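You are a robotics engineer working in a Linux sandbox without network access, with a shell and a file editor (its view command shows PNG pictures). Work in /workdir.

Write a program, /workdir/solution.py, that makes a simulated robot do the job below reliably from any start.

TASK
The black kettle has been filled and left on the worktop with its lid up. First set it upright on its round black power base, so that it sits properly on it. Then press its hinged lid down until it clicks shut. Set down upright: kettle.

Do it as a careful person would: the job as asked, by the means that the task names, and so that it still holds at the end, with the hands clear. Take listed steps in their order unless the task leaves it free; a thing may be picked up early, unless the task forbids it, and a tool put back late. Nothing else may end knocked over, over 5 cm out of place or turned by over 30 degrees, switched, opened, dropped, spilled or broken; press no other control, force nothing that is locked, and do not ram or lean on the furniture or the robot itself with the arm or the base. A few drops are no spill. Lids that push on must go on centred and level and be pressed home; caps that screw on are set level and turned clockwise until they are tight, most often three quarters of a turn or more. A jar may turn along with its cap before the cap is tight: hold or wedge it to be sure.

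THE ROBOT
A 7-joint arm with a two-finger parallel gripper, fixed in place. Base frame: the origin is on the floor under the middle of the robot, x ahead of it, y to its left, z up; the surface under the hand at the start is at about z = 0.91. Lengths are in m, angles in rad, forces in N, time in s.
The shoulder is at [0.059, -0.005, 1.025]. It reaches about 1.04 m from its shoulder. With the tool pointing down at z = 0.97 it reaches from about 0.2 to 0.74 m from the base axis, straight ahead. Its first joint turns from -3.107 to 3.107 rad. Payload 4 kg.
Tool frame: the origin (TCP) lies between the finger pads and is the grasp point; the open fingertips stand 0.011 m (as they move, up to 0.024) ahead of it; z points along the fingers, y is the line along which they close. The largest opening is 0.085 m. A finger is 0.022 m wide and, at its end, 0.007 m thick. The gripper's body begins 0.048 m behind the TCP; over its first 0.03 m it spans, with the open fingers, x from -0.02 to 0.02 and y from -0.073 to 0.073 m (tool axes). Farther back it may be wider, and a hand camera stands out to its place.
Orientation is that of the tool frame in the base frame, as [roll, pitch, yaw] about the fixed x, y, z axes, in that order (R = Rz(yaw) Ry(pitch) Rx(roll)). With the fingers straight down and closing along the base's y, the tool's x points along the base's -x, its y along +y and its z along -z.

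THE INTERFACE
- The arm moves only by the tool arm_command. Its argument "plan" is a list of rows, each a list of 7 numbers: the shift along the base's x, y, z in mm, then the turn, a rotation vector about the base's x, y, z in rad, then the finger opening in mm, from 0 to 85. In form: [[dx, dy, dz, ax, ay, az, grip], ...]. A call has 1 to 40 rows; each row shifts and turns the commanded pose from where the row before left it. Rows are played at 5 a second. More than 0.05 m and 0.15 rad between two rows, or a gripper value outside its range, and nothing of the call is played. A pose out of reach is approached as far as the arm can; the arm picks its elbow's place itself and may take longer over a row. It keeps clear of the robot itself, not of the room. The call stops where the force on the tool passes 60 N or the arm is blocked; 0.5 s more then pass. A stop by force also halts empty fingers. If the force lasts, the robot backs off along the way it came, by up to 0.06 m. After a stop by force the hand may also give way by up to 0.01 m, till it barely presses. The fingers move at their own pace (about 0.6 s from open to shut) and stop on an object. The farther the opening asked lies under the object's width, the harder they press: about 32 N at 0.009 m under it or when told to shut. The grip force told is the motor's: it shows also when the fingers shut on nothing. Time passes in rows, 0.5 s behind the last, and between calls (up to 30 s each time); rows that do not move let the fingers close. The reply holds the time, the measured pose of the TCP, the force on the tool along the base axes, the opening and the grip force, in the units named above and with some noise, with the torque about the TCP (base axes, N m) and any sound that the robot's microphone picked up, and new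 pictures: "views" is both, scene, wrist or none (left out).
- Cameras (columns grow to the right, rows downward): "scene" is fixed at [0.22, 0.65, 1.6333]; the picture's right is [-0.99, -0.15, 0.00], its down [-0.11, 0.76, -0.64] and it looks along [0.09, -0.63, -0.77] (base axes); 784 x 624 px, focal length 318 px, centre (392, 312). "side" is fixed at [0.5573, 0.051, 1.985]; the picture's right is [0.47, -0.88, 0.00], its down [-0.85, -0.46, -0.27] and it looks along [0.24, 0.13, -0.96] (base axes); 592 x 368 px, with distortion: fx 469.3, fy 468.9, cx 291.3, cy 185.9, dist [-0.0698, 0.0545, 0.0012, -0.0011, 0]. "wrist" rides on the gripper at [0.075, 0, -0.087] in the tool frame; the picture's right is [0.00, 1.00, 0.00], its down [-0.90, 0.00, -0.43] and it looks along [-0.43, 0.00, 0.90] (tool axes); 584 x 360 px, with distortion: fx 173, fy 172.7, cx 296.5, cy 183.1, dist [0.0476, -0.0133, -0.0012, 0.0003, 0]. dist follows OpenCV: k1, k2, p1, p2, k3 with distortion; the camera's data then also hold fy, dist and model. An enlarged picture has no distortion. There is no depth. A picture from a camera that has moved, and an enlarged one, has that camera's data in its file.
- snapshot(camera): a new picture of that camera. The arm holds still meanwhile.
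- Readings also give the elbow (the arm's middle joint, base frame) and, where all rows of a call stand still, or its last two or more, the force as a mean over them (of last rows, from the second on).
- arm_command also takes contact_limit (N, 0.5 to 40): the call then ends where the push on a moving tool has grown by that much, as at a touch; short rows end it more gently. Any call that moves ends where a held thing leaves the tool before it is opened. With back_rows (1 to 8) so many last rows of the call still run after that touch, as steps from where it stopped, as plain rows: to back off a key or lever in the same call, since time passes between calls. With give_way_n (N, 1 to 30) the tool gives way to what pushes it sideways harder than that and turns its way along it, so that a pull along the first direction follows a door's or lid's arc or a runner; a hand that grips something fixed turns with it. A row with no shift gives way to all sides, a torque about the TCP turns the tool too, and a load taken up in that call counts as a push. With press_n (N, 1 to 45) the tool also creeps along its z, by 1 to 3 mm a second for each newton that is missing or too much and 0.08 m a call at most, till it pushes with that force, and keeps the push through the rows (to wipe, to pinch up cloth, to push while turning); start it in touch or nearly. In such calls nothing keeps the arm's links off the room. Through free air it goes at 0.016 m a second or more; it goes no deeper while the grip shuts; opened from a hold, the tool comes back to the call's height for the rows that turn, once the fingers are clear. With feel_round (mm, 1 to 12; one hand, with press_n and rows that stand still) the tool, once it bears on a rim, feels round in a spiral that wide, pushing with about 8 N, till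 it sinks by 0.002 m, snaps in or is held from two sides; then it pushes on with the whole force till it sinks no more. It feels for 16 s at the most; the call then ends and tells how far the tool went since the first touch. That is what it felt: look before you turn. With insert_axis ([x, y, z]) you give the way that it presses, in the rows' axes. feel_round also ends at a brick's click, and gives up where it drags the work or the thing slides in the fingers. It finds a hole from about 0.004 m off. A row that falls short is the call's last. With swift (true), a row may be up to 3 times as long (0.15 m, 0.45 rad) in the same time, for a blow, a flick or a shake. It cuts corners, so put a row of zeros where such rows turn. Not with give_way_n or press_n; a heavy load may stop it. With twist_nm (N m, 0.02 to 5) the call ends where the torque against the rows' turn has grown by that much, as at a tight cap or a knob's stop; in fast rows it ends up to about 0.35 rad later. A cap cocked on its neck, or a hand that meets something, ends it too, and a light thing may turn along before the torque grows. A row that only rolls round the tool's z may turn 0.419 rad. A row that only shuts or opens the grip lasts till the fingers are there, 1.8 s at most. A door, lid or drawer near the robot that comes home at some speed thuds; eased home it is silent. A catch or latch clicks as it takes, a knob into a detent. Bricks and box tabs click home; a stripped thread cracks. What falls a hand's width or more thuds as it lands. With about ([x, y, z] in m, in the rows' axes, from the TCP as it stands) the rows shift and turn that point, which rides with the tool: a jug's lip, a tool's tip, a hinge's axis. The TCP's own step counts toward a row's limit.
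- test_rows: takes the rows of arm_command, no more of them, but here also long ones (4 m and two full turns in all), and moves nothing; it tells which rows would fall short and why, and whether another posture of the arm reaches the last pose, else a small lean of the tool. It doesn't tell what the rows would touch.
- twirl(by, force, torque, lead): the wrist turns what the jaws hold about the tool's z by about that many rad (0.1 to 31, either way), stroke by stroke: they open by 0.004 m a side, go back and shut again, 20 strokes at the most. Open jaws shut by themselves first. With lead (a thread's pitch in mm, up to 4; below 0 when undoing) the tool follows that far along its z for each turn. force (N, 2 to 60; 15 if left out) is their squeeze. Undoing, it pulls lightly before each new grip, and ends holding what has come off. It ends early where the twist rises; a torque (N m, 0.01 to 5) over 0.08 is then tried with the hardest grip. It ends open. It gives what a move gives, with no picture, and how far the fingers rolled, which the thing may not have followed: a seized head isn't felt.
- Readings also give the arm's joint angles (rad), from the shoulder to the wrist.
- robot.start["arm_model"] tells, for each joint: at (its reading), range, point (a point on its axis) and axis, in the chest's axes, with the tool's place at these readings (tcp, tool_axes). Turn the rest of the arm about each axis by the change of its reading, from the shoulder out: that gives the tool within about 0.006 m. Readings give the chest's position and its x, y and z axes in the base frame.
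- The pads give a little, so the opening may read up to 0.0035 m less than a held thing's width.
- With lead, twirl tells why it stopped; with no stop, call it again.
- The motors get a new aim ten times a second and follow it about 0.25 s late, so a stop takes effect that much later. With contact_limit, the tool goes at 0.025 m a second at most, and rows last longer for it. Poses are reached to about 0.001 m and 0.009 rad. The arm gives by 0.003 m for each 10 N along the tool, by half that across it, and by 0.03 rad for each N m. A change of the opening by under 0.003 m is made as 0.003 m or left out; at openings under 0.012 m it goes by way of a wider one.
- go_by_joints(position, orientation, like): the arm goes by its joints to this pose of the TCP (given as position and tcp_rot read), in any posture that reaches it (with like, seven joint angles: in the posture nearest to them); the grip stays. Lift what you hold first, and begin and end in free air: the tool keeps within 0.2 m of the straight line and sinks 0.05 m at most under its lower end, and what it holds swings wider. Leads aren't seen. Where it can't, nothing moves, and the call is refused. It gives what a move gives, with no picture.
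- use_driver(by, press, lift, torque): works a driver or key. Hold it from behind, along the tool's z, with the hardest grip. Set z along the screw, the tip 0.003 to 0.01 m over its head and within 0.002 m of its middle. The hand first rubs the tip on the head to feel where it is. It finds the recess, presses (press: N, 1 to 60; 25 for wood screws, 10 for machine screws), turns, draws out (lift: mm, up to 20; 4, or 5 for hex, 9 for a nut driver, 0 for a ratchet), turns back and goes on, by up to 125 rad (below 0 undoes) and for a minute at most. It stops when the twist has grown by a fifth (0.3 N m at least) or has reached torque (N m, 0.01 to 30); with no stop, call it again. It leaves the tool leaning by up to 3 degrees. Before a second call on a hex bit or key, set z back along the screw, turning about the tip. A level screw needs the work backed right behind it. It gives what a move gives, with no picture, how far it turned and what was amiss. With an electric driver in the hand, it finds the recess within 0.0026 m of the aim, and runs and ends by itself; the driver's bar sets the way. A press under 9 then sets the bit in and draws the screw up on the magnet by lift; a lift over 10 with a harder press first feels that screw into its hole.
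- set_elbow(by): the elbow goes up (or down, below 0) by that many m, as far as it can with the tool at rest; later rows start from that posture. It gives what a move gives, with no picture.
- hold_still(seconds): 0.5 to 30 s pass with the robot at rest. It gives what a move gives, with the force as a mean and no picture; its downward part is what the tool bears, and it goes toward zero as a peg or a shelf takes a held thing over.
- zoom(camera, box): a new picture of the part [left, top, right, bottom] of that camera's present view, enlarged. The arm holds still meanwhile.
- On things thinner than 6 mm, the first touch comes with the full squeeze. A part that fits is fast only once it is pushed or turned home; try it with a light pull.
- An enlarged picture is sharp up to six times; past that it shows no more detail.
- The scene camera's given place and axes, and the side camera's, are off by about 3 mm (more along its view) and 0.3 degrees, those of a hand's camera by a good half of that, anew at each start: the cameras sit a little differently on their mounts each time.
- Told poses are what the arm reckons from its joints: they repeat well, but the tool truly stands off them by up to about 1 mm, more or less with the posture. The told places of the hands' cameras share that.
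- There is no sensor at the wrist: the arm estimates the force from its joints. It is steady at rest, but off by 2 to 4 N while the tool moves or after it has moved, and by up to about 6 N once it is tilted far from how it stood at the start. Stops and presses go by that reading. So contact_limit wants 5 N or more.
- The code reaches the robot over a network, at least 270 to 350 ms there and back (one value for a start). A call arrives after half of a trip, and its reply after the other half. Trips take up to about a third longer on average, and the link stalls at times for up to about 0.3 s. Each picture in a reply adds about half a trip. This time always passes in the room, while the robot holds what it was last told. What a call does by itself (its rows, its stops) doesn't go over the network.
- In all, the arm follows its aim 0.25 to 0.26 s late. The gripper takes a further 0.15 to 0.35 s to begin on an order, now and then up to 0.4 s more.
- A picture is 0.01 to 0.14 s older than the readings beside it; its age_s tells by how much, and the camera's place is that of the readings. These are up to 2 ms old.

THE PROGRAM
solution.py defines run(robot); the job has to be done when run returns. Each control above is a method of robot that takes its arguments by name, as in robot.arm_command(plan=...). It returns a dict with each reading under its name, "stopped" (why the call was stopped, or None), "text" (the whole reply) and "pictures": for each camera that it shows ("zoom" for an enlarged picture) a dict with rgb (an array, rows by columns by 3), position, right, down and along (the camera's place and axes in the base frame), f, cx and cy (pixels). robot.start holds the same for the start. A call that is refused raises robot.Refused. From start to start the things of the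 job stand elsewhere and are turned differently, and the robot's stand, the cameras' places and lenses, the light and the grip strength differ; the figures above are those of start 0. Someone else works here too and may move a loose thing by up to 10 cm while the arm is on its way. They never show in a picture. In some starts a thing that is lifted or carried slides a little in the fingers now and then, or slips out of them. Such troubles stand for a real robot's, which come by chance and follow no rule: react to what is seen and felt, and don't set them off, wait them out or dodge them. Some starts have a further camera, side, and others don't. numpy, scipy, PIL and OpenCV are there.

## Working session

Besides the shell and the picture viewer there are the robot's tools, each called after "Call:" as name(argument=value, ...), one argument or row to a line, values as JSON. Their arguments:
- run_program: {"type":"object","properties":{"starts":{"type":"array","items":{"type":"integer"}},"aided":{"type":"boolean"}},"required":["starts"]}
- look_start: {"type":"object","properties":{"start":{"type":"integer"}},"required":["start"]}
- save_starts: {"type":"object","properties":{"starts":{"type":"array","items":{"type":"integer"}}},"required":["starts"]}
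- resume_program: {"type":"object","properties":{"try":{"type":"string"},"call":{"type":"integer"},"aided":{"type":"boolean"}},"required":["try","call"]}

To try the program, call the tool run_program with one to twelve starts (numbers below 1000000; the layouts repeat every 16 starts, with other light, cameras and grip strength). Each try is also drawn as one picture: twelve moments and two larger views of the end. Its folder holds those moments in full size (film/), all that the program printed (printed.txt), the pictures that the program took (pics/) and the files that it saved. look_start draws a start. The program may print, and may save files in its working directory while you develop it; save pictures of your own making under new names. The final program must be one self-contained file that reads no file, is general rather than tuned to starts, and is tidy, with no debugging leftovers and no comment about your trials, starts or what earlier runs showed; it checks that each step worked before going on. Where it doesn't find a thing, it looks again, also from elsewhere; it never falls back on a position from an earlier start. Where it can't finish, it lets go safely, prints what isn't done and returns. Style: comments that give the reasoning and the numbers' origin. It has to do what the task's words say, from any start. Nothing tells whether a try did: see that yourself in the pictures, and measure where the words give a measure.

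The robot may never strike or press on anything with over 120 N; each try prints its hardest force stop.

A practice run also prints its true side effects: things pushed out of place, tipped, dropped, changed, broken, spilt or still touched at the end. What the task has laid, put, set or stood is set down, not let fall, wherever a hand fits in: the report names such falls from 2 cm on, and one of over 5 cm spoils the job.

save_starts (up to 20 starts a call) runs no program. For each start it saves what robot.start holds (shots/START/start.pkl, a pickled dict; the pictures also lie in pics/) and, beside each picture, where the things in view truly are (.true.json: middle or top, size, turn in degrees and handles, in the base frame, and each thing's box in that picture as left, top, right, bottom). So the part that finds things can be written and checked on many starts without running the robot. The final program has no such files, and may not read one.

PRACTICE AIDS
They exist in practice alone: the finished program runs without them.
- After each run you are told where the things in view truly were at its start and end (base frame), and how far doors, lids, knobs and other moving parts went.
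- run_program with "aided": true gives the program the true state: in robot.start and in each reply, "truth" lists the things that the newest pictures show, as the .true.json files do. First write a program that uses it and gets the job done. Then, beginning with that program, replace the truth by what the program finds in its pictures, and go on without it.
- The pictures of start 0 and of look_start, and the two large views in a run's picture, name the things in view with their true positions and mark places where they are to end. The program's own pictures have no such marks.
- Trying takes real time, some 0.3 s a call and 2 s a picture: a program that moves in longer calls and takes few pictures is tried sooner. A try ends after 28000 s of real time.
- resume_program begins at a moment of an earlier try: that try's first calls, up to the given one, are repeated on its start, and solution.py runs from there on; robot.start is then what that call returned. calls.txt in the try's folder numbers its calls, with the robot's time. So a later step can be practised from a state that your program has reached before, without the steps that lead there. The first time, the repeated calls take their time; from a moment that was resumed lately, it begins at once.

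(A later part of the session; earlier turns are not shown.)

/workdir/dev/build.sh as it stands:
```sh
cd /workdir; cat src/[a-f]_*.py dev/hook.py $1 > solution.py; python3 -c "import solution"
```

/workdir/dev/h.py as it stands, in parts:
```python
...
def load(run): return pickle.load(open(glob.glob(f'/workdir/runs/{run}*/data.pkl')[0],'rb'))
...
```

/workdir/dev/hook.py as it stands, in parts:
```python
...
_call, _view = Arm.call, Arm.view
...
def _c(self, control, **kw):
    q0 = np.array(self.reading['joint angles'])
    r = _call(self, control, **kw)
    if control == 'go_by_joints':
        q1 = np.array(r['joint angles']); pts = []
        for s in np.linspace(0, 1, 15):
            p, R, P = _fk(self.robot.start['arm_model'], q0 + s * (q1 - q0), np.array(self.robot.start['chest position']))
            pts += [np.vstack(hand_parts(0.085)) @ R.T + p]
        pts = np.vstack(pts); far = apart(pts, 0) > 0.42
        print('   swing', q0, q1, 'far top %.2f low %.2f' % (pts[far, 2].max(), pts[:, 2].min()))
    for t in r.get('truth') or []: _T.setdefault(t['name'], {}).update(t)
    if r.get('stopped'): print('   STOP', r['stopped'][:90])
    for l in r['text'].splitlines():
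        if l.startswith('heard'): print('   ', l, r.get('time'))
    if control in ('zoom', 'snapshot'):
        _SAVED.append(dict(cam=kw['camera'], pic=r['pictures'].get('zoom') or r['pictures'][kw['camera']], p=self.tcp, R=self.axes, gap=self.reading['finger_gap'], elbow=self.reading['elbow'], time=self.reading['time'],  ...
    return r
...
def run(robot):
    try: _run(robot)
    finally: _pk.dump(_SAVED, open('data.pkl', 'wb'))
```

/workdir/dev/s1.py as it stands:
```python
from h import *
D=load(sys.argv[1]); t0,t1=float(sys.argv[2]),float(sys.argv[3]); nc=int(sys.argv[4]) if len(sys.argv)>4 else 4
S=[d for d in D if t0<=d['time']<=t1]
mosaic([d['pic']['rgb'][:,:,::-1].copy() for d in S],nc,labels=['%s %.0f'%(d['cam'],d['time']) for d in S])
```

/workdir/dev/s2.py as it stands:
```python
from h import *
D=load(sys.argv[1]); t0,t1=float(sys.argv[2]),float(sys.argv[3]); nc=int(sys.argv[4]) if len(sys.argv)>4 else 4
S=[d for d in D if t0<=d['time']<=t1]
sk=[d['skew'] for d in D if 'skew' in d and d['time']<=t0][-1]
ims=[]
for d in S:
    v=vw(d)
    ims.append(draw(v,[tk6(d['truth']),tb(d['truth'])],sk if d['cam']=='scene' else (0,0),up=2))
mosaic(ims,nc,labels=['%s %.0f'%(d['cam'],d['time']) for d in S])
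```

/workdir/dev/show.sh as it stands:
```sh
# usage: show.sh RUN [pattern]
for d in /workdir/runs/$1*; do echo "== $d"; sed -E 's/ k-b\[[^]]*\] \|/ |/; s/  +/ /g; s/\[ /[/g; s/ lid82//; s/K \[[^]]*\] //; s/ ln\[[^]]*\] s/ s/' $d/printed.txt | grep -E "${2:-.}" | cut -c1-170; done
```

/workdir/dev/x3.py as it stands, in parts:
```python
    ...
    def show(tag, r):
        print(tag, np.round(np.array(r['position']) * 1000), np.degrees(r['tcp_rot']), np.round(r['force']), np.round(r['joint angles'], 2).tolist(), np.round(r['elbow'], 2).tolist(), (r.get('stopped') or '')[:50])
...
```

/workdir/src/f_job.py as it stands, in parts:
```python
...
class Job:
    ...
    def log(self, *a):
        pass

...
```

```bash
cd /workdir && sh dev/show.sh 030_start16 | head -60; cd dev; python3 - <<'E'
from h import *
D=load('030_start16')
print([(d['cam'],round(d['time']),d.get('tag')) for d in D][:40])
print(D[8]['truth'].get('kettle cord'),D[8]['truth'].get('kettle base'))
E
python3 s1.py 030_start16 10 30 3
```

```text
== /workdir/runs/030_start16
 swing [-0.4 -0. -0.6 1.1 -0. 2. 2.9] [-0.2 -0.4 0. 1.8 -0. 0.9 0.1] far top 1.42 low 1.22
 12.6 survey y135 s0.40 B s0.48 | eK[2 0 0] ey0.2 eB[4 -3] T k-b[-37 363 0] ln[0.1 0.3] by0 | F[0 -2 2] g85.1/0
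 swing [-0.2 -0.4 0. 1.8 -0. 0.9 0.1] [0.4 -0.2 0. 1.8 0.1 0.5 -0.2] far top 1.43 low 1.26
 17.8 find 1.43 0.5 0.3
 17.8 kettle y134 s0.50 B s0.48 | eK[1 0 0] ey-0.3 eB[4 -3] T k-b[-37 363 0] ln[0.1 0.3] by0 | F[0 -1 3] g85.1/0
 swing [0.4 -0.2 0. 1.8 0.1 0.5 -0.2] [-0.2 -0.1 0. 1.6 -0. 0.8 0.1] far top 1.45 low 1.26
 21.9 base y134 s0.50 B s0.73 | eK[1 0 0] ey-0.3 eB[1 -3] T k-b[-37 363 0] ln[0.1 0.3] by0 | F[0 -2 1] g85.1/0
 21.9 route [-162.0, 132.0, 115.0] [-46.0, 37.0, 115.0] 1.0
 swing [-0.2 -0.1 0. 1.6 -0. 0.8 0.1] [0.1 0. -0. 1.6 -0.8 0.8 1.3] far top 1.45 low 1.25
 31.8 ready y134 s0.56 B s0.73 | eK[-1 -1 0] ey-0.3 eB[1 -3] T k-b[-37 363 0] ln[0.1 0.3] by0 | F[0 -3 3] g47.3/0 q[0.1 0.5 -0.1 1.9 -2. 0.5 2.6]
 46.7 hold y135 s0.50 B s0.70 | eK[-1 -1 -3] ey-0.8 eB[2 -2] T k-b[-36 363 39] ln[1.4 -0.3] by0 | F[-1 -1 -12] g44.8/18 q[0.2 0.6 -0.1 1.6 -1.6 0.4 2.5]
 51.6 hold y128 s0.55 B s0.77 | eK[1 -1 -1] ey0.1 eB[2 -2] T k-b[-82 278 40] ln[1.3 -0.9] by0 | F[1 -2 -11] g44.8/18 q[0.2 0.4 -0. 1.8 -1.8 0.4 2.7]
 56.0 hold y120 s0.71 B s0.45 | eK[1 -1 -1] ey0.1 eB[2 -2] T k-b[-128 198 31] ln[0.6 1. ] by0 | F[1 -2 -11] g44.8/24 q[0.1 0.3 -0. 2. -2.1 0.5 3. ]
 60.5 hold y115 s0.58 B s0.61 | eK[2 -1 0] ey-0.0 eB[3 -3] T k-b[-168 130 27] ln[-0.6 0.5] by0 | F[-1 -1 -12] g45.1/25 q[-0. 0.3 0. 2.1 -2. 0.5 2.9]
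 64.7 hold y115 s0.64 B s0.59 | eK[4 -1 -1] ey0.6 eB[3 -3] T k-b[-138 108 27] ln[-0. 0.4] by0 | F[0 -2 -10] g45.1/25 q[-0.1 0.3 0. 2. -1.9 0.5 2.8]
 68.0 hold y116 s0.64 B s0.57 | eK[4 0 -1] ey0.8 eB[3 -3] T k-b[-108 80 27] ln[0.6 0. ] by0 | F[1 -2 -11] g45.1/24 q[-0.1 0.4 0.1 1.9 -1.8 0.6 2.7]
 71.5 hold y115 s0.65 B s0.51 | eK[3 -1 -1] ey0.4 eB[4 -3] T k-b[-77 59 28] ln[0.3 0.1] by0 | F[0 -1 -11] g45.1/24 q[-0.1 0.4 0.1 1.8 -1.7 0.6 2.6]
 74.9 hold y116 s0.64 B s0.60 | eK[4 -1 -1] ey0.5 eB[4 -3] T k-b[-48 38 27] ln[-0.3 0.4] by2 | F[-1 -1 -12] g45.1/25 q[-0.2 0.5 0.1 1.7 -1.6 0.7 2.6]
 78.6 hold y116 s0.59 B s0.74 | eK[3 1 -1] ey0.4 eB[3 -3] T k-b[-22 17 28] ln[0.4 0.4] by2 | F[0 -2 -11] g45.1/24 q[-0.2 0.6 0.1 1.6 -1.5 0.7 2.5]
 81.6 hold y116 s0.66 B s0.71 | eK[4 1 -1] ey0.6 eB[3 -3] T k-b[0 -5 27] ln[0.8 -0.1] by2 | F[-1 -1 -11] g45.1/24 q[-0.2 0.6 0.1 1.5 -1.5 0.7 2.4]
 STOP stopped in row 10: the force on the tool changed by as much as was asked; the commanded po
 84.9 down y115 s0.66 B s0.71 | eK[1 1 -2] ey-0.3 eB[2 -2] T k-b[1 -5 24] ln[2.5 0.9] by2 | F[-4 0 -6] g44.8/22
 swing [-0.3 0.1 0.2 1.5 -1. 1.1 1.5] [-0.2 -0.2 0. 1.8 -0.1 0.4 0.1] far top 1.44 low 1.22
101.4 find 1.43 0.54 0.72
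101.4 kettle y109 s0.54 B s0.71 | eK[2 -1 -3] ey-0.5 eB[2 -5] T k-b[2 -1 21] ln[2. 3.5] by-1 | F[0 -3 3] g46.5/0
 swing [-0.2 -0.2 0. 1.8 -0.1 0.4 0.1] [0.7 0.1 -0. 1.4 1. 1.4 -1.4] far top 1.46 low 1.21
108.3 base y110 s0.62 B s0.71 | eK[3 -2 -1] ey0.4 eB[3 -3] T k-b[2 -1 21] ln[2. 3.5] by-1 | F[-1 -1 2] g46.5/0
108.3 route [-162.0, 132.0, 115.0] [-46.0, 37.0, 115.0] 0.0
 swing [0.7 0.1 -0. 1.4 1. 1.4 -1.4] [0. -0.4 -0. 2.2 0.1 0. -0.1] far top 1.46 low 1.20
 swing [0. -0.4 -0. 2.2 0.1 0. -0.1] [-0.3 0. 0.1 1.6 -1. 0.8 1.5] far top 1.43 low 1.22
124.2 ready y110 s0.63 B s0.71 | eK[1 -1 2] ey0.7 eB[3 -3] T k-b[2 -1 21] ln[2. 3.5] by-1 | F[0 -1 3] g46.5/0 q[-0.4 0.5 -0. 1.9 -1.9 0.6 2.7]
136.6 hold y106 s0.58 B s0.74 | eK[1 0 -1] ey0.5 eB[2 -4] T k-b[-10 -3 23] ln[1.7 1.3] by-1 | F[0 -2 -11] g44.4/17 q[-0.2 0.6 -0. 1.6 -1.8 0.5 2.7]
141.6 hold y117 s0.68 B s0.57 | eK[4 -3 1] ey1.2 eB[3 -5] T k-b[-87 74 26] ln[-0. -1.2] by-1 | F[0 -2 -12] g47.6/24 q[-0.2 0.4 -0.1 1.9 -1.8 0.5 2.8]
146.8 hold y115 s0.66 B s0.67 | eK[1 -3 1] ey0.6 eB[2 -5] T k-b[-163 131 37] ln[-0.4 -0.1] by-1 | F[1 -2 -12] g47.3/22 q[0.1 0.2 0.2 2.1 -2.2 0.5 3. ]
 STOP stopped in row 26: the force on the tool changed by as much as was asked; the commanded po
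153.3 down y115 s0.66 B s0.67 | eK[1 -1 -1] ey0.8 eB[2 -5] T k-b[-162 128 2] ln[1.3 0.2] by-1 | F[2 -1 -7] g46.9/22
 swing [0.2 -0.2 0.3 1.8 -0.8 0.6 1.2] [0. -0.5 0. 1.9 0.1 0.8 -0. ] far top 1.43 low 1.25
169.4 find 1.43 0.5 0.49
169.4 kettle y113 s0.50 B s0.67 | eK[0 -1 0] ey-0.3 eB[2 -5] T k-b[-163 130 0] ln[0.1 -0. ] by-1 | F[0 -2 2] g46.9/0
 swing [0. -0.5 0. 1.9 0.1 0.8 -0. ] [-0.2 -0.1 0. 1.6 -0. 0.8 0. ] far top 1.45 low 1.26
173.1 base y113 s0.50 B s0.57 | eK[0 -1 0] ey-0.3 eB[2 -3] T k-b[-163 130 0] ln[0.1 -0. ] by-1 | F[0 -2 3] g46.9/0
173.1 route [-162.0, 132.0, 105.0] [-46.0, 37.0, 105.0] 1.0
 swing [-0.2 -0.1 0. 1.6 -0. 0.8 0. ] [-0.1 -0.2 0. 1.7 -0.7 0.7 1.1] far top 1.45 low 1.25
182.8 ready y113 s0.61 B s0.57 | eK[0 0 0] ey-0.2 eB[2 -3] T k-b[-163 130 0] ln[0.1 -0. ] by-1 | F[0 -2 3] g46.9/0 q[0.2 0.2 0.4 2.4 -2.2 0.7 2.9]
197.0 hold y114 s0.60 B s0.67 | eK[0 -1 -3] ey0.1 eB[1 -2] T k-b[-163 129 39] ln[1.8 -0.7] by-1 | F[-1 -1 -12] g44.4/19 q[0.4 0.3 0.5 2.1 -2.1 0.5 2.9]
200.2 hold y105 s0.62 B s0.63 | eK[3 -1 -1] ey1.1 eB[1 -2] T k-b[-165 129 38] ln[0.7 0.1] by-1 | F[-2 -1 -12] g44.4/20 q[0.6 0.3 0.6 2.1 -2.4 0.4 3. ]
204.0 hold y106 s0.66 B s0.61 | eK[3 -2 -1] ey1.1 eB[1 -2] T k-b[-136 106 28] ln[0.2 -0.1] by-1 | F[-1 1 -10] g44.8/20 q[0.6 0.4 0.7 2.1 -2.2 0.6 2.8]
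207.3 hold y105 s0.69 B s0.61 | eK[1 -1 -1] ey0.8 eB[1 -2] T k-b[-105 83 28] ln[0.1 0.7] by-1 | F[-1 -1 -10] g44.8/20 q[0.5 0.5 0.7 2. -2.1 0.6 2.7]
210.8 hold y106 s0.65 B s0.53 | eK[2 0 -2] ey0.9 eB[1 -2] T k-b[-77 59 28] ln[0.4 0.1] by-1 | F[0 -1 -12] g44.8/20 q[0.4 0.5 0.7 1.9 -2. 0.6 2.7]
214.9 hold y106 s0.66 B s0.51 | eK[2 0 -1] ey0.9 eB[2 -2] T k-b[-48 37 28] ln[0. 0.1] by-1 | F[-1 0 -12] g44.8/20 q[0.3 0.6 0.6 1.8 -1.9 0.7 2.6]
217.9 hold y107 s0.61 B s0.74 | eK[2 -1 -1] ey0.9 eB[1 -2] T k-b[-22 19 27] ln[0.4 0.2] by-1 | F[-2 -2 -12] g44.8/20 q[0.3 0.6 0.6 1.7 -1.9 0.7 2.5]
221.7 hold y105 s0.69 B s0.72 | eK[1 -1 0] ey0.9 eB[1 -2] T k-b[-1 0 29] ln[-0. 0.1] by-1 | F[0 -2 -12] g44.8/20 q[0.2 0.7 0.6 1.6 -1.8 0.7 2.4]
 STOP stopped in row 12: the force on the tool changed by as much as was asked; the commanded po
225.5 down y105 s0.69 B s0.72 | eK[2 2 -2] ey2.3 eB[-1 -2] T k-b[-2 -2 22] ln[2.4 2.7] by-3 | F[-1 -2 -8] g44.8/18
 swing [0.3 -0. 0.6 1.7 -0.9 0.7 1.3] [-0.1 -0.2 0.1 1.8 -0.1 0.4 0.1] far top 1.44 low 1.24
241.2 find 1.43 0.49 0.68
241.2 kettle y102 s0.49 B s0.72 | eK[1 0 -3] ey-0.4 eB[0 -2] T k-b[-1 1 21] ln[0.7 4.2] by-3 | F[1 -1 2] g46.5/0
 swing [-0.1 -0.2 0.1 1.8 -0.1 0.4 0.1] [0.6 0.1 -0.1 1.4 1. 1.4 -1.4] far top 1.46 low 1.21
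248.0 base y103 s0.57 B s0.72 | eK[2 -2 -1] ey0.8 eB[2 -2] T k-b[-1 1 21] ln[0.7 4.2] by-3 | F[-2 -1 2] g46.5/0
[('wrist', 13, None), ('scene', 13, 'survey'), ('wrist', 18, None), ('scene', 18, 'find'), ('wrist', 22, None), ('scene', 22, None), ('wrist', 22, None), ('scene', 22, 'base'), ('wrist', 32, None), ('scene', 32, 'ready'), ('scene', 47, 'hold'), ('scene', 52, 'hold'), ('scene', 56, 'hold'), ('scene', 60, 'hold'), ('scene', 65, 'hold'), ('scene', 68, 'hold'), ('scene', 72, 'hold'), ('scene', 75, 'hold'), ('scene', 79, 'hold'), ('scene', 82, 'hold'), ('wrist', 101, None), ('scene', 101, 'find'), ('wrist', 108, None), ('scene', 108, None), ('wrist', 108, None), ('scene', 108, 'base'), ('wrist', 124, None), ('scene', 124, 'ready'), ('scene', 137, 'hold'), ('scene', 142, 'hold'), ('scene', 147, 'hold'), ('wrist', 169, None), ('scene', 169, 'find'), ('wrist', 173, None), ('scene', 173, None), ('wrist', 173, None), ('scene', 173, 'base'), ('wrist', 183, None), ('scene', 183, 'ready'), ('scene', 197, 'hold')]
None {'name': 'kettle base', 'top': [0.841, -0.134, 0.927], 'size': [0.179, 0.179, 0.023], 'yaw': 0.0, 'centre': [0.841, -0.134, 0.922], 'tilt': 0, 'foot_top_z': [0.91, 0.934]}
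```

View /workdir/m.png

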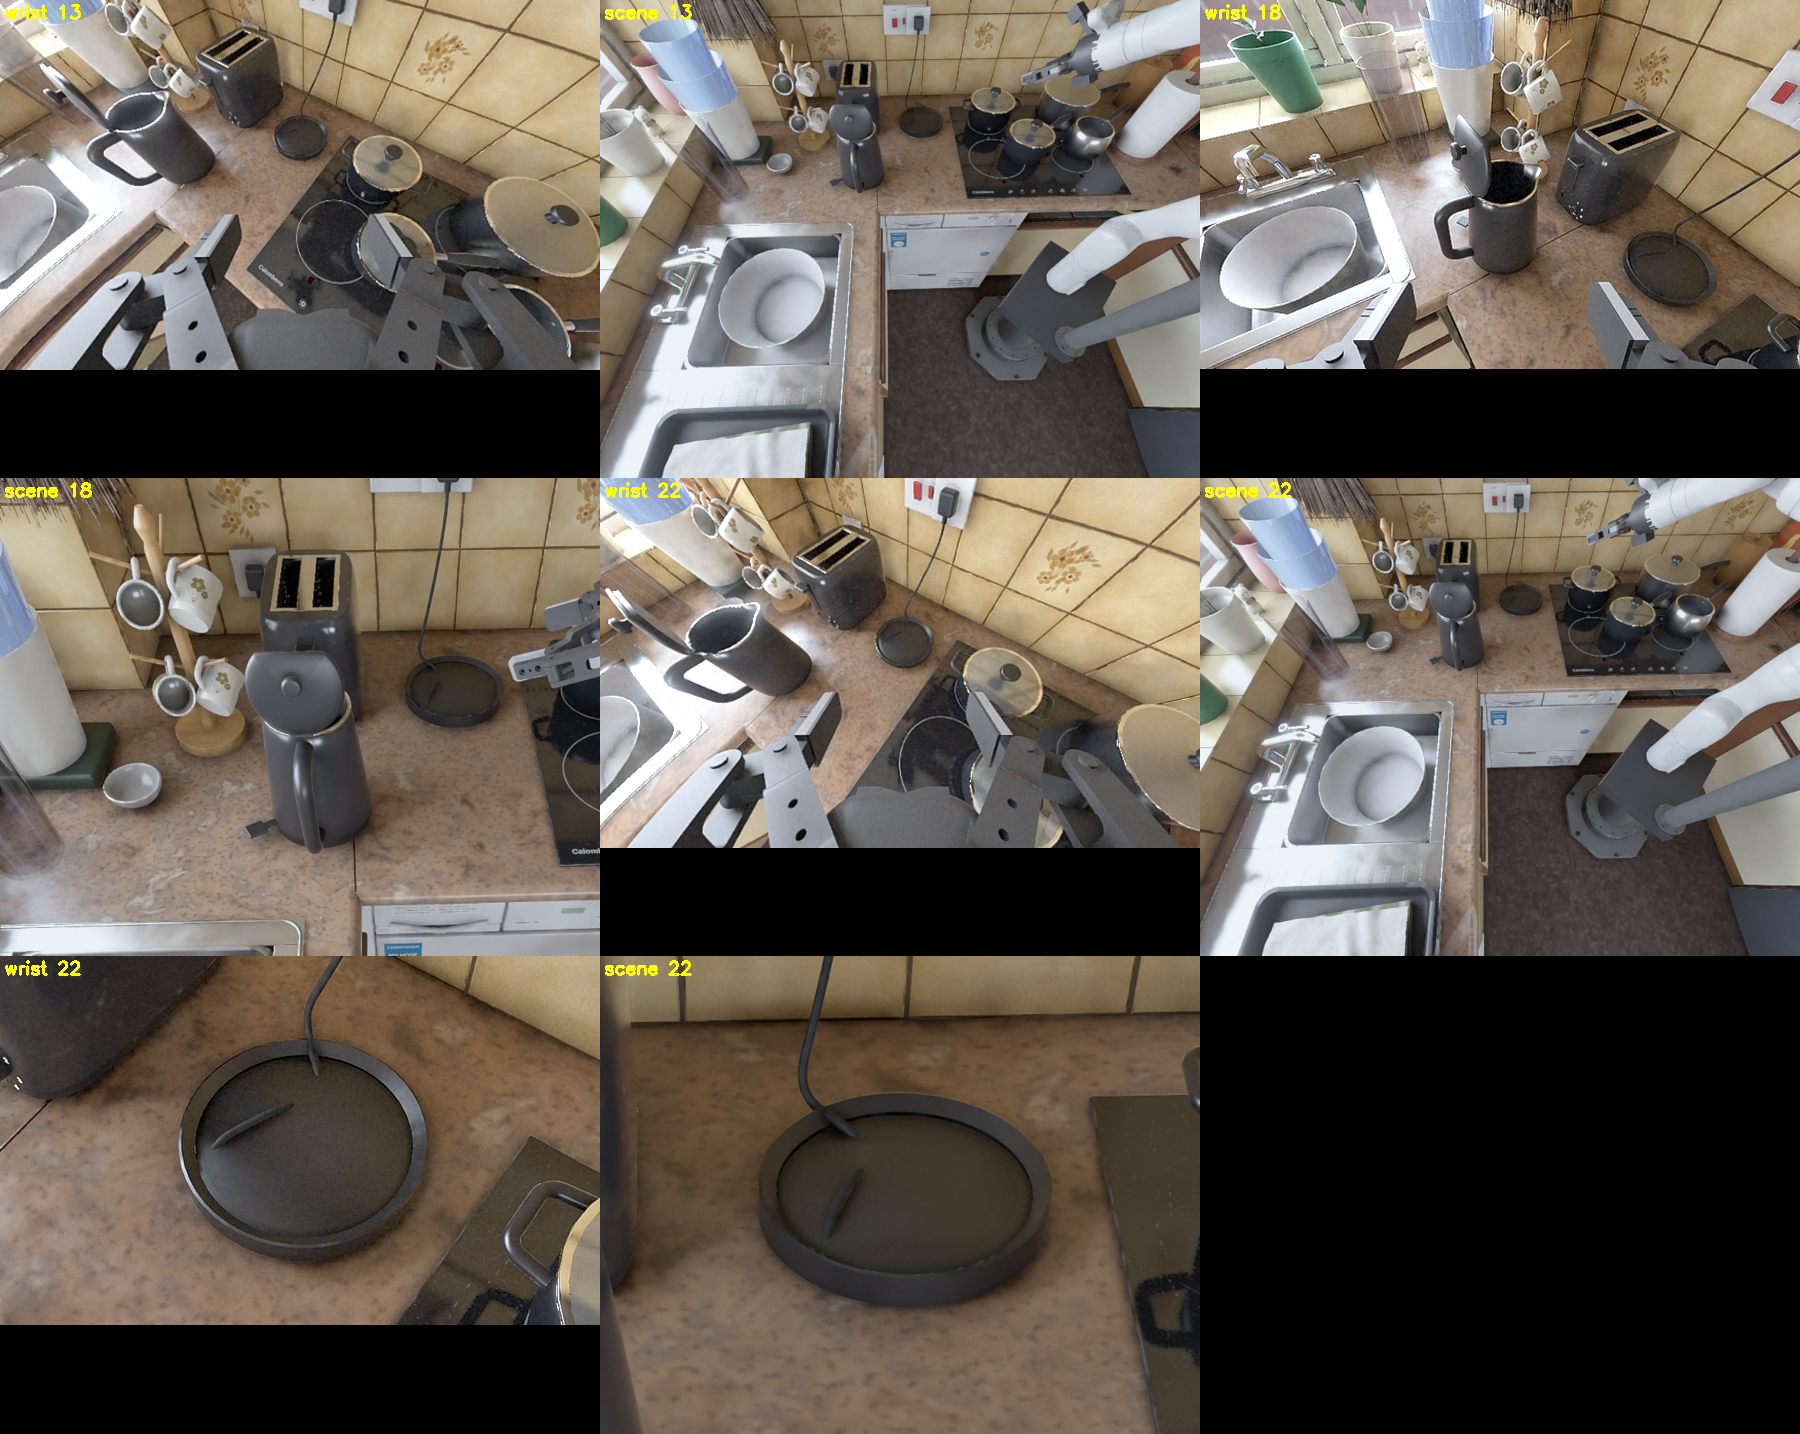

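```bash
cd /workdir && sh dev/show.sh 030_start21; tail -3 runs/030_start21/calls.txt | cut -c1-400; cd dev; python3 s1.py 030_start21 0 30 2
```

```text
== /workdir/runs/030_start21
 swing [-0.3 -0. -0.6 1.1 -0. 2. 2.9] [-0.2 -0.4 0. 1.8 -0. 0.9 0.1] far top 1.43 low 1.22
 12.6 survey y92 s0.39 B s0.45 | eK[1 2 0] ey0.3 eB[3 3] T k-b[31 326 0] ln[0. 0.] by-165 | F[-1 1 2] g85.1/0
Not done: it found no way there; nothing moved
2 12.6 s go_by_joints
3 12.9 s snapshot
4 13.4 s snapshot
```

View /workdir/m.png

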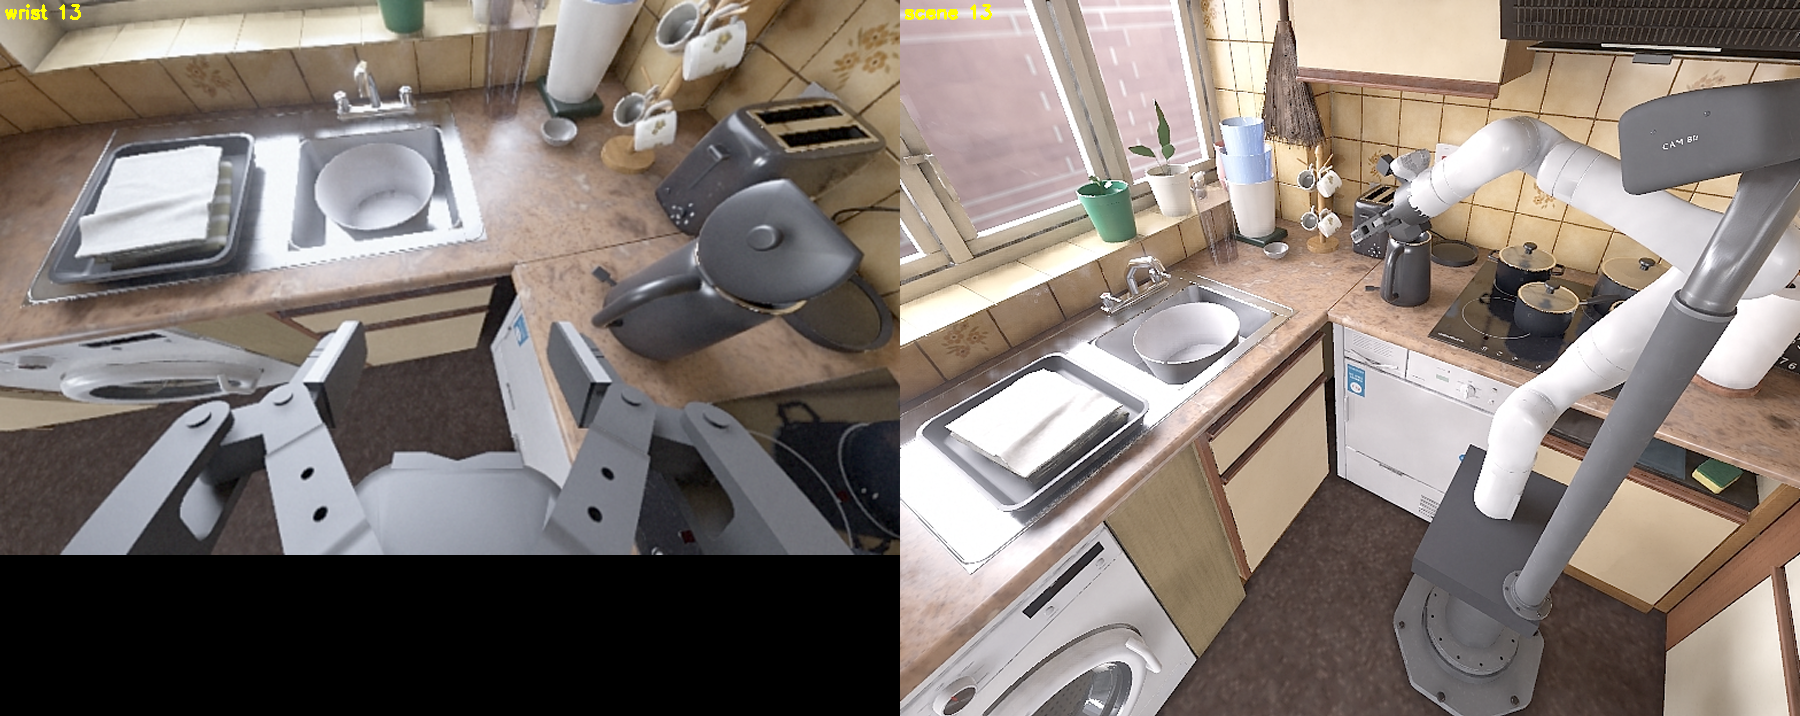

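```bash
cd /workdir && sed -n 30,48p runs/030_start25/calls.txt; sh dev/show.sh 030_start25 | head -40 | cut -c1-190; cd dev; python3 s2.py 030_start25 60 104 4
```

```text
30 69.3 s snapshot
31 70.0 s zoom
32 70.7 s zoom
33 73.4 s go_by_joints
34 76.3 s arm_command
35 76.7 s zoom
36 77.3 s zoom
37 79.1 s arm_command
38 82.2 s arm_command
39 84.9 s arm_command
40 89.0 s arm_command
41 91.6 s arm_command
42 94.3 s arm_command
43 97.1 s arm_command
44 102.5 s go_by_joints
45 102.9 s zoom
46 103.5 s zoom
47 108.2 s go_by_joints
48 108.6 s snapshot
== /workdir/runs/030_start25
 swing [-1.4 0.1 -1.6 1.1 0.1 2.1 3. ] [-0.1 -0.4 0.1 2.2 -0.1 0. 0.1] far top 1.40 low 1.16
 swing [-0.1 -0.4 0.1 2.2 -0.1 0. 0.1] [-0.2 -0.4 0. 1.8 -0.1 0.9 0.1] far top 1.43 low 1.25
 17.6 survey y-57 s0.34 B s0.38 | eK[1 4 0] ey1.3 eB[9 2] T k-b[-247 251 0] ln[0.1 0. ] by-50 | F[1 1 0] g85.3/0
 swing [-0.2 -0.4 0. 1.8 -0.1 0.9 0.1] [0.2 -0.4 0. 1.8 0.1 0.9 -0.1] far top 1.43 low 1.26
 22.8 find 1.43 0.45 0.48
 22.8 kettle y-58 s0.45 B s0.38 | eK[2 6 0] ey0.1 eB[9 2] T k-b[-247 251 0] ln[0.1 0. ] by-50 | F[1 0 0] g85.3/0
 swing [0.2 -0.4 0. 1.8 0.1 0.9 -0.1] [-0.2 -0.1 0. 1.6 -0. 0.8 0.1] far top 1.45 low 1.26
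 27.8 base y-58 s0.45 B s0.70 | eK[2 6 0] ey0.1 eB[4 2] T k-b[-247 251 0] ln[0.1 0. ] by-50 | F[2 0 1] g85.3/0
 27.8 swivel -71.92 -40.0 50.0
 swing [-0.2 -0.1 0. 1.6 -0. 0.8 0.1] [-0.5 0.4 -0. 0.9 -0.6 1.6 1. ] far top 1.51 low 1.25
 38.0 ready y-59 s0.60 B s0.70 | eK[-1 3 0] ey-0.1 eB[4 2] T k-b[-247 251 0] ln[0.1 0. ] by-50 | F[2 -1 0] g42.4/0 q[-0.6 0.9 -0.2 0.8 -0.5 1.7 1.9]
 52.1 swivelled y-130 s0.60 B s0.70 | eK[-10 12 -2] ey5.8 eB[4 2] T k-b[-258 248 2] ln[1.2 0.2] by-50 | F[4 -1 1] g23.1/44 q[-0.4 -0. -0.2 2.3 -0.7 0.3 1. ]
 swing [-0.5 -0.3 -0. 1.6 -0.4 1.3 0.6] [0.3 -0.4 0. 1.7 0.1 1. -0.1] far top 1.41 low 1.25
 64.1 find 1.43 0.49 0.49
 64.1 kettle y-136 s0.49 B s0.70 | eK[0 4 0] ey-0.2 eB[4 2] T k-b[-259 248 0] ln[0.1 -0. ] by-50 | F[1 -1 0] g42.4/0
 swing [0.3 -0.4 0. 1.7 0.1 1. -0.1] [-0.2 -0.1 0. 1.6 -0.1 0.8 0.1] far top 1.45 low 1.26
 68.4 base y-136 s0.49 B s0.71 | eK[0 4 0] ey-0.2 eB[1 3] T k-b[-259 248 0] ln[0.1 -0. ] by-50 | F[1 0 2] g42.4/0
 68.4 swivel -55.12 -50.0 50.0
 swing [-0.2 -0.1 0. 1.6 -0.1 0.8 0.1] [0.2 -0.4 0. 1.6 0.2 1.2 -0.3] far top 1.45 low 1.26
 76.3 ready y-136 s0.62 B s0.71 | eK[1 3 0] ey-0.0 eB[1 3] T k-b[-259 248 0] ln[0.1 -0. ] by-50 | F[1 0 0] g42.4/0 q[-0. -0.3 -0.2 2.4 0.4 0.3 -0.7]
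 89.0 swivelled y168 s0.62 B s0.71 | eK[-1 1 -2] ey1.0 eB[1 3] T k-b[-263 269 2] ln[1.3 0.6] by-50 | F[-1 -5 -1] g23.1/44 q[0.5 0.4 -0.5 1.7 0.8 1.5 -2.3]
 swing [0.6 0.2 -0.6 1.1 0.9 1.9 -1.6] [0.3 -0.4 0. 1.7 0.1 1. -0.1] far top 1.51 low 1.25
102.5 find 1.43 0.44 0.02
102.5 find 0.0 0.52 0.0
102.5 kettle y167 s0.52 B s0.71 | eK[1 4 0] ey-0.0 eB[1 3] T k-b[-261 268 0] ln[0.3 0. ] by-50 lid3 | F[2 0 0] g42.4/0
 swing [0.3 -0.4 0. 1.7 0.1 1. -0.1] [-0.2 -0.1 0. 1.6 -0. 0.8 0.1] far top 1.45 low 1.26
108.2 base y167 s0.52 B s0.72 | eK[1 4 0] ey-0.0 eB[2 3] T k-b[-261 268 0] ln[0.3 0. ] by-50 lid3 | F[0 1 1] g42.4/0
108.2 route [-57.0, 197.0, 124.0] [-33.0, 49.0, 124.0] 0.0
 swing [-0.2 -0.1 0. 1.6 -0. 0.8 0.1] [-0. -0.4 0. 2.2 -0. 0. 0. ] far top 1.45 low 1.25
 swing [-0. -0.4 0. 2.2 -0. 0. 0. ] [-1.7 0.6 -1.8 1.5 -0.3 1.2 1.4] far top 1.44 low 1.06
125.0 ready y167 s0.62 B s0.72 | eK[-2 4 0] ey0.1 eB[2 3] T k-b[-261 268 0] ln[0.3 0. ] by-50 lid3 | F[1 0 0] g47.6/0 q[-1.4 1. -1.4 2. -0.1 0.8 1.8]
139.7 hold y167 s0.72 B s0.56 | eK[-2 2 -1] ey-0.5 eB[-1 3] T k-b[-259 271 41] ln[2.5 1.3] by-50 lid3 | F[1 -1 -13] g44.5/21 q[-1.2 1. -1.6 2. -0. 0.6 1.9]
144.6 hold y142 s0.68 B s0.64 | eK[0 4 -4] ey-0.5 eB[-3 5] T k-b[-153 222 31] ln[1.5 -2.1] by-50 lid3 | F[2 -1 -14] g43.9/19 q[-1. 0.8 -1.3 1.9 -0.1 0.3 1.6]
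149.9 hold y124 s0.44 B s0.62 | eK[0 3 -8] ey-0.6 eB[-3 6] T k-b[-58 196 39] ln[1.6 -0.5] by-50 lid3 | F[2 -1 -15] g43.9/19 q[-0.7 0.7 -1. 1.7 -0.1 0.1 1.4]
153.6 hold y124 s0.55 B s0.54 | eK[0 2 -6] ey-0.6 eB[-3 7] T k-b[-52 160 43] ln[1.8 0.2] by-50 lid3 | F[3 0 -14] g43.9/18 q[-0.8 0.8 -1.1 1.7 -0.1 0.1 1.5]
157.2 hold y122 s0.53 B s0.45 | eK[1 3 -5] ey-1.5 eB[-4 7] T k-b[-53 122 34] ln[1.4 -0.6] by-50 lid3 | F[4 -1 -14] g43.7/17 q[-0.8 0.8 -1.1 1.7 -0.1 0.2 1.5]
161.1 hold y124 s0.57 B s0.41 | eK[-1 4 -4] ey-1.1 eB[-3 7] T k-b[-42 88 40] ln[1.8 -0. ] by-50 lid3 | F[5 0 -14] g43.9/18 q[-0.9 0.9 -1.2 1.6 0. 0.3 1.5]
165.4 hold y124 s0.48 B s0.42 | eK[1 5 -2] ey-2.7 eB[-2 5] T k-b[-39 49 38] ln[2. -1.3] by-50 lid3 | F[2 -2 -14] g43.7/16 q[-1. 1. -1.2 1.5 0.1 0.4 1.6]
168.6 hold y124 s0.44 B s0.67 | eK[1 6 -2] ey-2.6 eB[-2 4] T k-b[-22 24 36] ln[2.2 -1.1] by-50 lid3 | F[2 0 -15] g43.7/16 q[-1. 1. -1.2 1.4 0.1 0.5 1.6]
```

View /workdir/m.png

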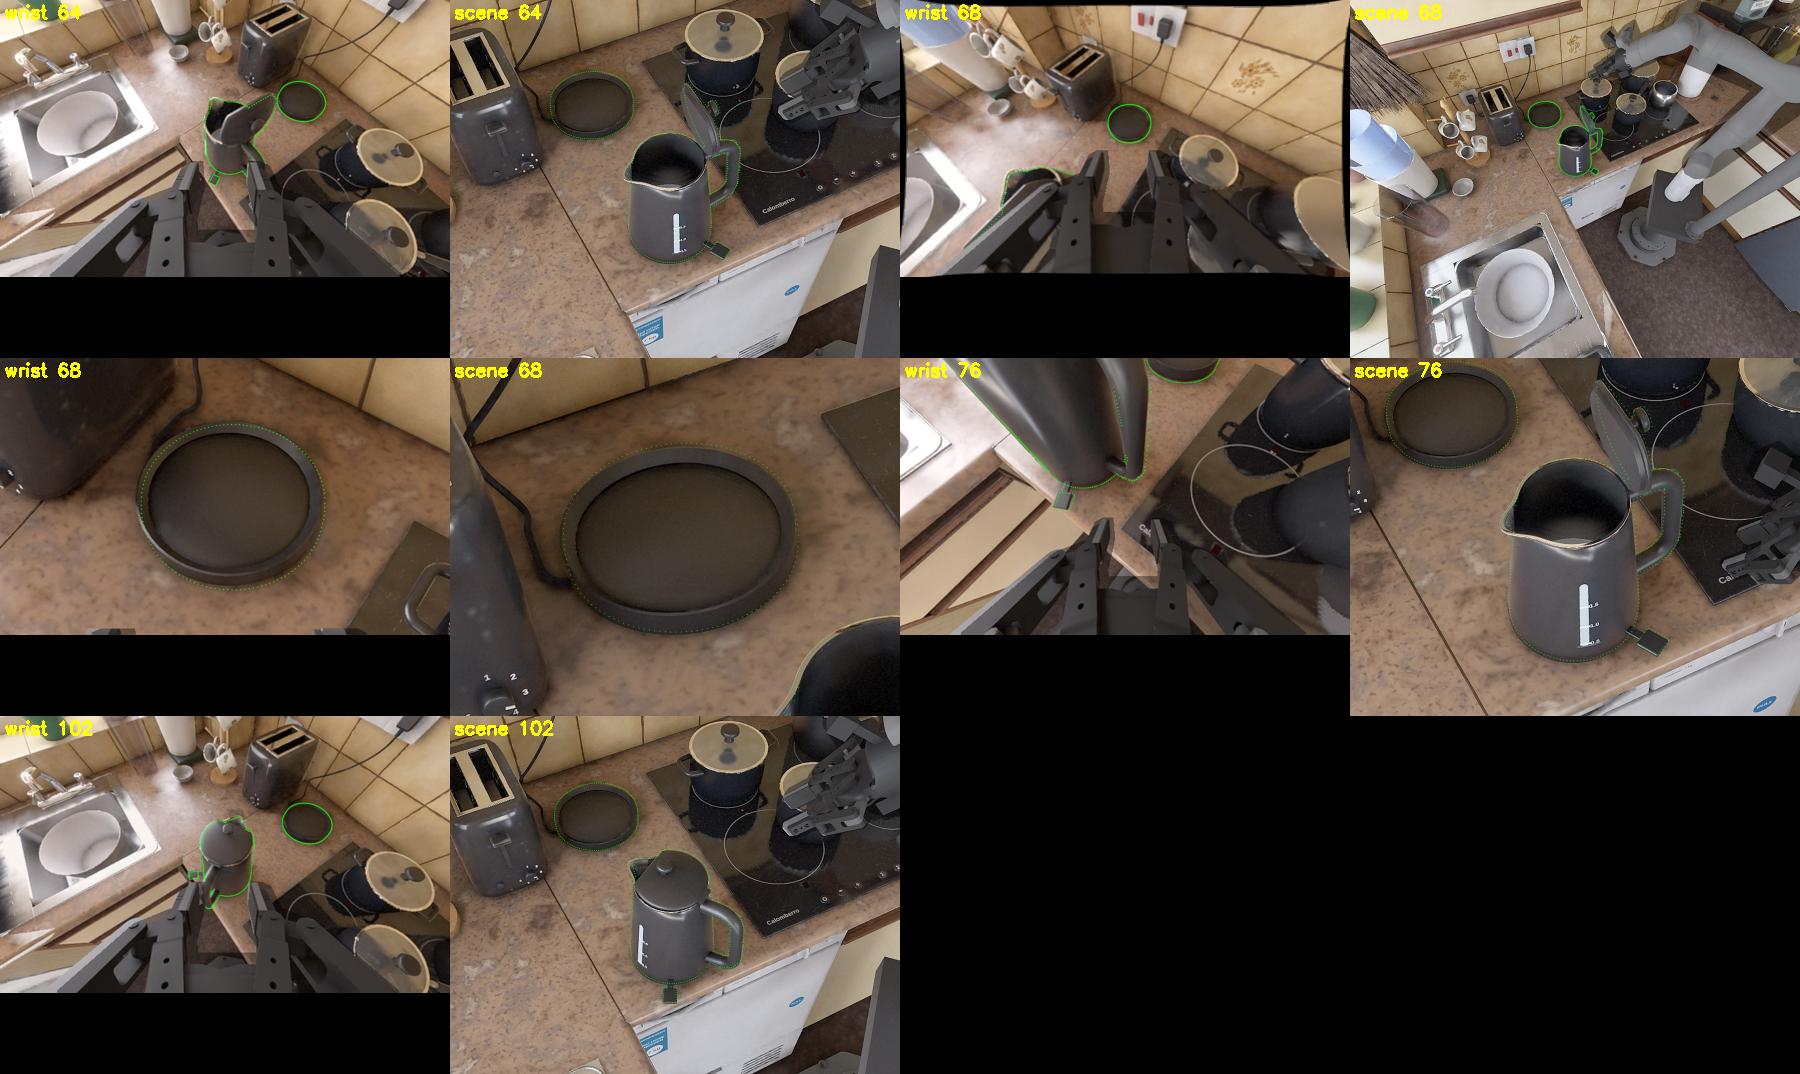

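```bash
cd /workdir && python3 - <<'E'
s=open('dev/hook.py').read()
s=s.replace("_T = {}\n","_T = {}\n_LOG = []\ndef _p(*a): _LOG.append(' '.join(str(x) for x in a))\n")
s=s.replace("print(","_p(")
s=s.replace("    finally: _pk.dump(_SAVED, open('data.pkl', 'wb'))","    finally:\n        _pk.dump(_SAVED, open('data.pkl', 'wb')); open('log.txt', 'w').write('\\n'.join(_LOG) + '\\n')")
s=s.replace("    r = _call(self, control, **kw)\n","    try: r = _call(self, control, **kw)\n    except self.robot.Refused as e:\n        _p('   REFUSED', control, e, np.round(kw.get('position', 0), 2).tolist(), np.round(kw.get('like', 0), 2).tolist()); raise\n")
open('dev/hook.py','w').write(s)
s=open('dev/show.sh').read().replace("$d/printed.txt","$d/log.txt $d/printed.txt 2>/dev/null")
open('dev/show.sh','w').write(s)
E
cat > solution.py <<'E'
def run(robot):
    r = robot.snapshot(camera='scene')
    print([(t['name'], t.get('now')) for t in r['truth'] if 'lid' in t['name']], robot.start['position'], robot.start['joint angles'])
E
```

```text
(no output)
```

Call:
resume_program(
  try="030_start25",
  call=43,
  aided=true,
)

```text
start 25: the program ran to its end; ended at 98 s after 1 calls; force stops 0; side effects: none; picture: runs/031_start25/film.png
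truly, at the start (base frame, m): kettle middle [0.615, 0.059, 1.008], turned -59.0 degrees; kettle base top [0.845, -0.165, 0.927], turned -50.0 degrees; kettle lid middle [0.627, 0.04, 1.166], turned to 81.9 degrees (shut 0.0, open 82.0); kettle switch middle [0.545, -0.012, 0.932], turned to -0.0 degrees (shut 0.0, open 14.0); hob power key middle [0.332, -0.098, 0.916], slid to -0.0 (shut 0.0, open 0.002); hob minus key middle [0.303, -0.127, 0.916], slid to -0.0 (shut 0.0, open 0.002); pan lid middle [0.403, -0.304, 1.021], turned -135.0 degrees; saucepan middle [0.387, -0.357, 0.967], turned -107.0 degrees; dryer water tank middle [0.636, 0.06, 0.762], slid to 0.0 (shut 0.0, open 0.26); pan lid middle [0.608, -0.361, 1.031], turned -135.0 degrees; dryer dial middle [0.336, -0.079, 0.762], turned to 0.0 degrees (shut 0.0, open 300.0); stew pan middle [0.608, -0.361, 0.964], turned -135.0 degrees; toaster browning dial middle [0.892, 0.048, 0.948], turned to 100.0 degrees (shut 0.0, open 250.0); kettle base middle [0.845, -0.165, 0.921], turned -50.0 degrees
truly, at the end (base frame, m): kettle middle [0.553, 0.11, 1.008], turned 167.0 degrees; kettle base top [0.845, -0.165, 0.927], turned -50.0 degrees; kettle lid middle [0.58, 0.104, 1.112], turned to 2.9 degrees (shut 0.0, open 82.0); kettle switch middle [0.551, 0.21, 0.932], turned to 0.0 degrees (shut 0.0, open 14.0)
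truly, parts that move: kettle lid turns from 0 (shut) to 82 (open) degrees: 81.9 at the start, 2.9 to 82 on the way, 2.9 at the end; kettle switch turns from 0 (shut) to 14 (open) degrees: -0 at the start, -0 to -0 on the way, 0 at the end; hob power key slides from 0 (shut) to 2 (open) mm: -0 at the start, -0 to -0 on the way, -0 at the end; hob minus key slides from 0 (shut) to 2 (open) mm: -0 at the start, -0 to -0 on the way, -0 at the end; dryer water tank slides from 0 (shut) to 260 (open) mm: 0 at the start, 0 to 0 on the way, 0 at the end; dryer dial turns from 0 (shut) to 300 (open) degrees: 0 at the start, 0 to 0 on the way, 0 at the end; toaster browning dial turns from 0 (shut) to 250 (open) degrees: 100 at the start, 100 to 100 on the way, 100 at the end; kettle socket switch turns from 0 (shut) to 16 (open) degrees: 16 at the start, 16 to 16 on the way, 16 at the end
[('kettle lid', 2.9)] [0.4274, 0.2197, 1.2807] [0.621, 0.243, -0.579, 1.101, 0.871, 1.88, -1.56]
```

Call:
resume_program(
  try="030_start25",
  call=42,
  aided=true,
)

```text
start 25: the program ran to its end; ended at 95 s after 1 calls; force stops 0; side effects: none; picture: runs/032_start25/film.png
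truly, at the start (base frame, m): kettle middle [0.615, 0.059, 1.008], turned -59.0 degrees; kettle base top [0.845, -0.165, 0.927], turned -50.0 degrees; kettle lid middle [0.627, 0.04, 1.166], turned to 81.9 degrees (shut 0.0, open 82.0); kettle switch middle [0.545, -0.012, 0.932], turned to -0.0 degrees (shut 0.0, open 14.0); hob power key middle [0.332, -0.098, 0.916], slid to -0.0 (shut 0.0, open 0.002); hob minus key middle [0.303, -0.127, 0.916], slid to -0.0 (shut 0.0, open 0.002); pan lid middle [0.403, -0.304, 1.021], turned -135.0 degrees; saucepan middle [0.387, -0.357, 0.967], turned -107.0 degrees; dryer water tank middle [0.636, 0.06, 0.762], slid to 0.0 (shut 0.0, open 0.26); pan lid middle [0.608, -0.361, 1.031], turned -135.0 degrees; dryer dial middle [0.336, -0.079, 0.762], turned to 0.0 degrees (shut 0.0, open 300.0); stew pan middle [0.608, -0.361, 0.964], turned -135.0 degrees; toaster browning dial middle [0.892, 0.048, 0.948], turned to 100.0 degrees (shut 0.0, open 250.0); kettle base middle [0.845, -0.165, 0.921], turned -50.0 degrees
truly, at the end (base frame, m): kettle middle [0.553, 0.11, 1.008], turned 167.0 degrees; kettle base top [0.845, -0.165, 0.927], turned -50.0 degrees; kettle lid middle [0.58, 0.104, 1.112], turned to 2.9 degrees (shut 0.0, open 82.0); kettle switch middle [0.551, 0.21, 0.932], turned to 0.0 degrees (shut 0.0, open 14.0); hob power key middle [0.332, -0.098, 0.916], slid to -0.0 (shut 0.0, open 0.002); hob minus key middle [0.303, -0.127, 0.916], slid to -0.0 (shut 0.0, open 0.002); dryer water tank middle [0.636, 0.06, 0.762], slid to 0.0 (shut 0.0, open 0.26); dryer dial middle [0.336, -0.079, 0.762], turned to 0.0 degrees (shut 0.0, open 300.0); hob plus key middle [0.275, -0.155, 0.916], slid to -0.0 (shut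 0.0, open 0.002)
truly, parts that move: kettle lid turns from 0 (shut) to 82 (open) degrees: 81.9 at the start, 2.9 to 82 on the way, 2.9 at the end; kettle switch turns from 0 (shut) to 14 (open) degrees: -0 at the start, -0 to -0 on the way, 0 at the end; hob power key slides from 0 (shut) to 2 (open) mm: -0 at the start, -0 to -0 on the way, -0 at the end; hob minus key slides from 0 (shut) to 2 (open) mm: -0 at the start, -0 to -0 on the way, -0 at the end; dryer water tank slides from 0 (shut) to 260 (open) mm: 0 at the start, 0 to 0 on the way, 0 at the end; dryer dial turns from 0 (shut) to 300 (open) degrees: 0 at the start, 0 to 0 on the way, 0 at the end; toaster browning dial turns from 0 (shut) to 250 (open) degrees: 100 at the start, 100 to 100 on the way, 100 at the end; kettle socket switch turns from 0 (shut) to 16 (open) degrees: 16 at the start, 16 to 16 on the way, 16 at the end
[('kettle lid', 2.9)] [0.412, 0.2119, 1.0139] [0.665, 0.508, -0.49, 1.609, 0.778, 1.588, -2.431]
```

Call:
resume_program(
  try="030_start25",
  call=40,
  aided=true,
)

```text
start 25: the program ran to its end; ended at 90 s after 1 calls; force stops 0; side effects: kettle is still touched; picture: runs/033_start25/film.png
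truly, at the start (base frame, m): kettle middle [0.615, 0.059, 1.008], turned -59.0 degrees; kettle base top [0.845, -0.165, 0.927], turned -50.0 degrees; kettle lid middle [0.627, 0.04, 1.166], turned to 81.9 degrees (shut 0.0, open 82.0); kettle switch middle [0.545, -0.012, 0.932], turned to -0.0 degrees (shut 0.0, open 14.0); hob power key middle [0.332, -0.098, 0.916], slid to -0.0 (shut 0.0, open 0.002); hob minus key middle [0.303, -0.127, 0.916], slid to -0.0 (shut 0.0, open 0.002); pan lid middle [0.403, -0.304, 1.021], turned -135.0 degrees; saucepan middle [0.387, -0.357, 0.967], turned -107.0 degrees; dryer water tank middle [0.636, 0.06, 0.762], slid to 0.0 (shut 0.0, open 0.26); pan lid middle [0.608, -0.361, 1.031], turned -135.0 degrees; dryer dial middle [0.336, -0.079, 0.762], turned to 0.0 degrees (shut 0.0, open 300.0); stew pan middle [0.608, -0.361, 0.964], turned -135.0 degrees; toaster browning dial middle [0.892, 0.048, 0.948], turned to 100.0 degrees (shut 0.0, open 250.0); kettle base middle [0.845, -0.165, 0.921], turned -50.0 degrees
truly, at the end (base frame, m): kettle middle [0.549, 0.11, 1.009], turned 168.0 degrees; kettle base top [0.845, -0.165, 0.927], turned -50.0 degrees; kettle lid middle [0.523, 0.114, 1.167], turned to 81.8 degrees (shut 0.0, open 82.0); kettle switch middle [0.549, 0.209, 0.933], turned to 0.0 degrees (shut 0.0, open 14.0); hob power key middle [0.332, -0.098, 0.916], slid to -0.0 (shut 0.0, open 0.002); hob minus key middle [0.303, -0.127, 0.916], slid to -0.0 (shut 0.0, open 0.002); dryer water tank middle [0.636, 0.06, 0.762], slid to 0.0 (shut 0.0, open 0.26); hob plus key middle [0.275, -0.155, 0.916], slid to -0.0 (shut 0.0, open 0.002); hob one zone key middle [0.233, -0.197, 0.916], slid to -0.0 (shut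 0.0, open 0.002); pan lid middle [0.403, -0.304, 1.021], turned -135.0 degrees; toaster browning dial middle [0.892, 0.048, 0.948], turned to 100.0 degrees (shut 0.0, open 250.0); hob two zone key middle [0.204, -0.226, 0.916], slid to -0.0 (shut 0.0, open 0.002)
truly, parts that move: kettle lid turns from 0 (shut) to 82 (open) degrees: 81.9 at the start, 81.8 to 82 on the way, 81.8 at the end; kettle switch turns from 0 (shut) to 14 (open) degrees: -0 at the start, -0 to -0 on the way, 0 at the end; hob power key slides from 0 (shut) to 2 (open) mm: -0 at the start, -0 to -0 on the way, -0 at the end; hob minus key slides from 0 (shut) to 2 (open) mm: -0 at the start, -0 to -0 on the way, -0 at the end; dryer water tank slides from 0 (shut) to 260 (open) mm: 0 at the start, 0 to 0 on the way, 0 at the end; dryer dial turns from 0 (shut) to 300 (open) degrees: 0 at the start, 0 to 0 on the way, 0 at the end; toaster browning dial turns from 0 (shut) to 250 (open) degrees: 100 at the start, 100 to 100 on the way, 100 at the end; kettle socket switch turns from 0 (shut) to 16 (open) degrees: 16 at the start, 16 to 16 on the way, 16 at the end
[('kettle lid', 81.8), ('pan lid', None)] [0.4569, 0.1335, 1.0139] [0.463, 0.449, -0.473, 1.696, 0.826, 1.473, -2.278]
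```

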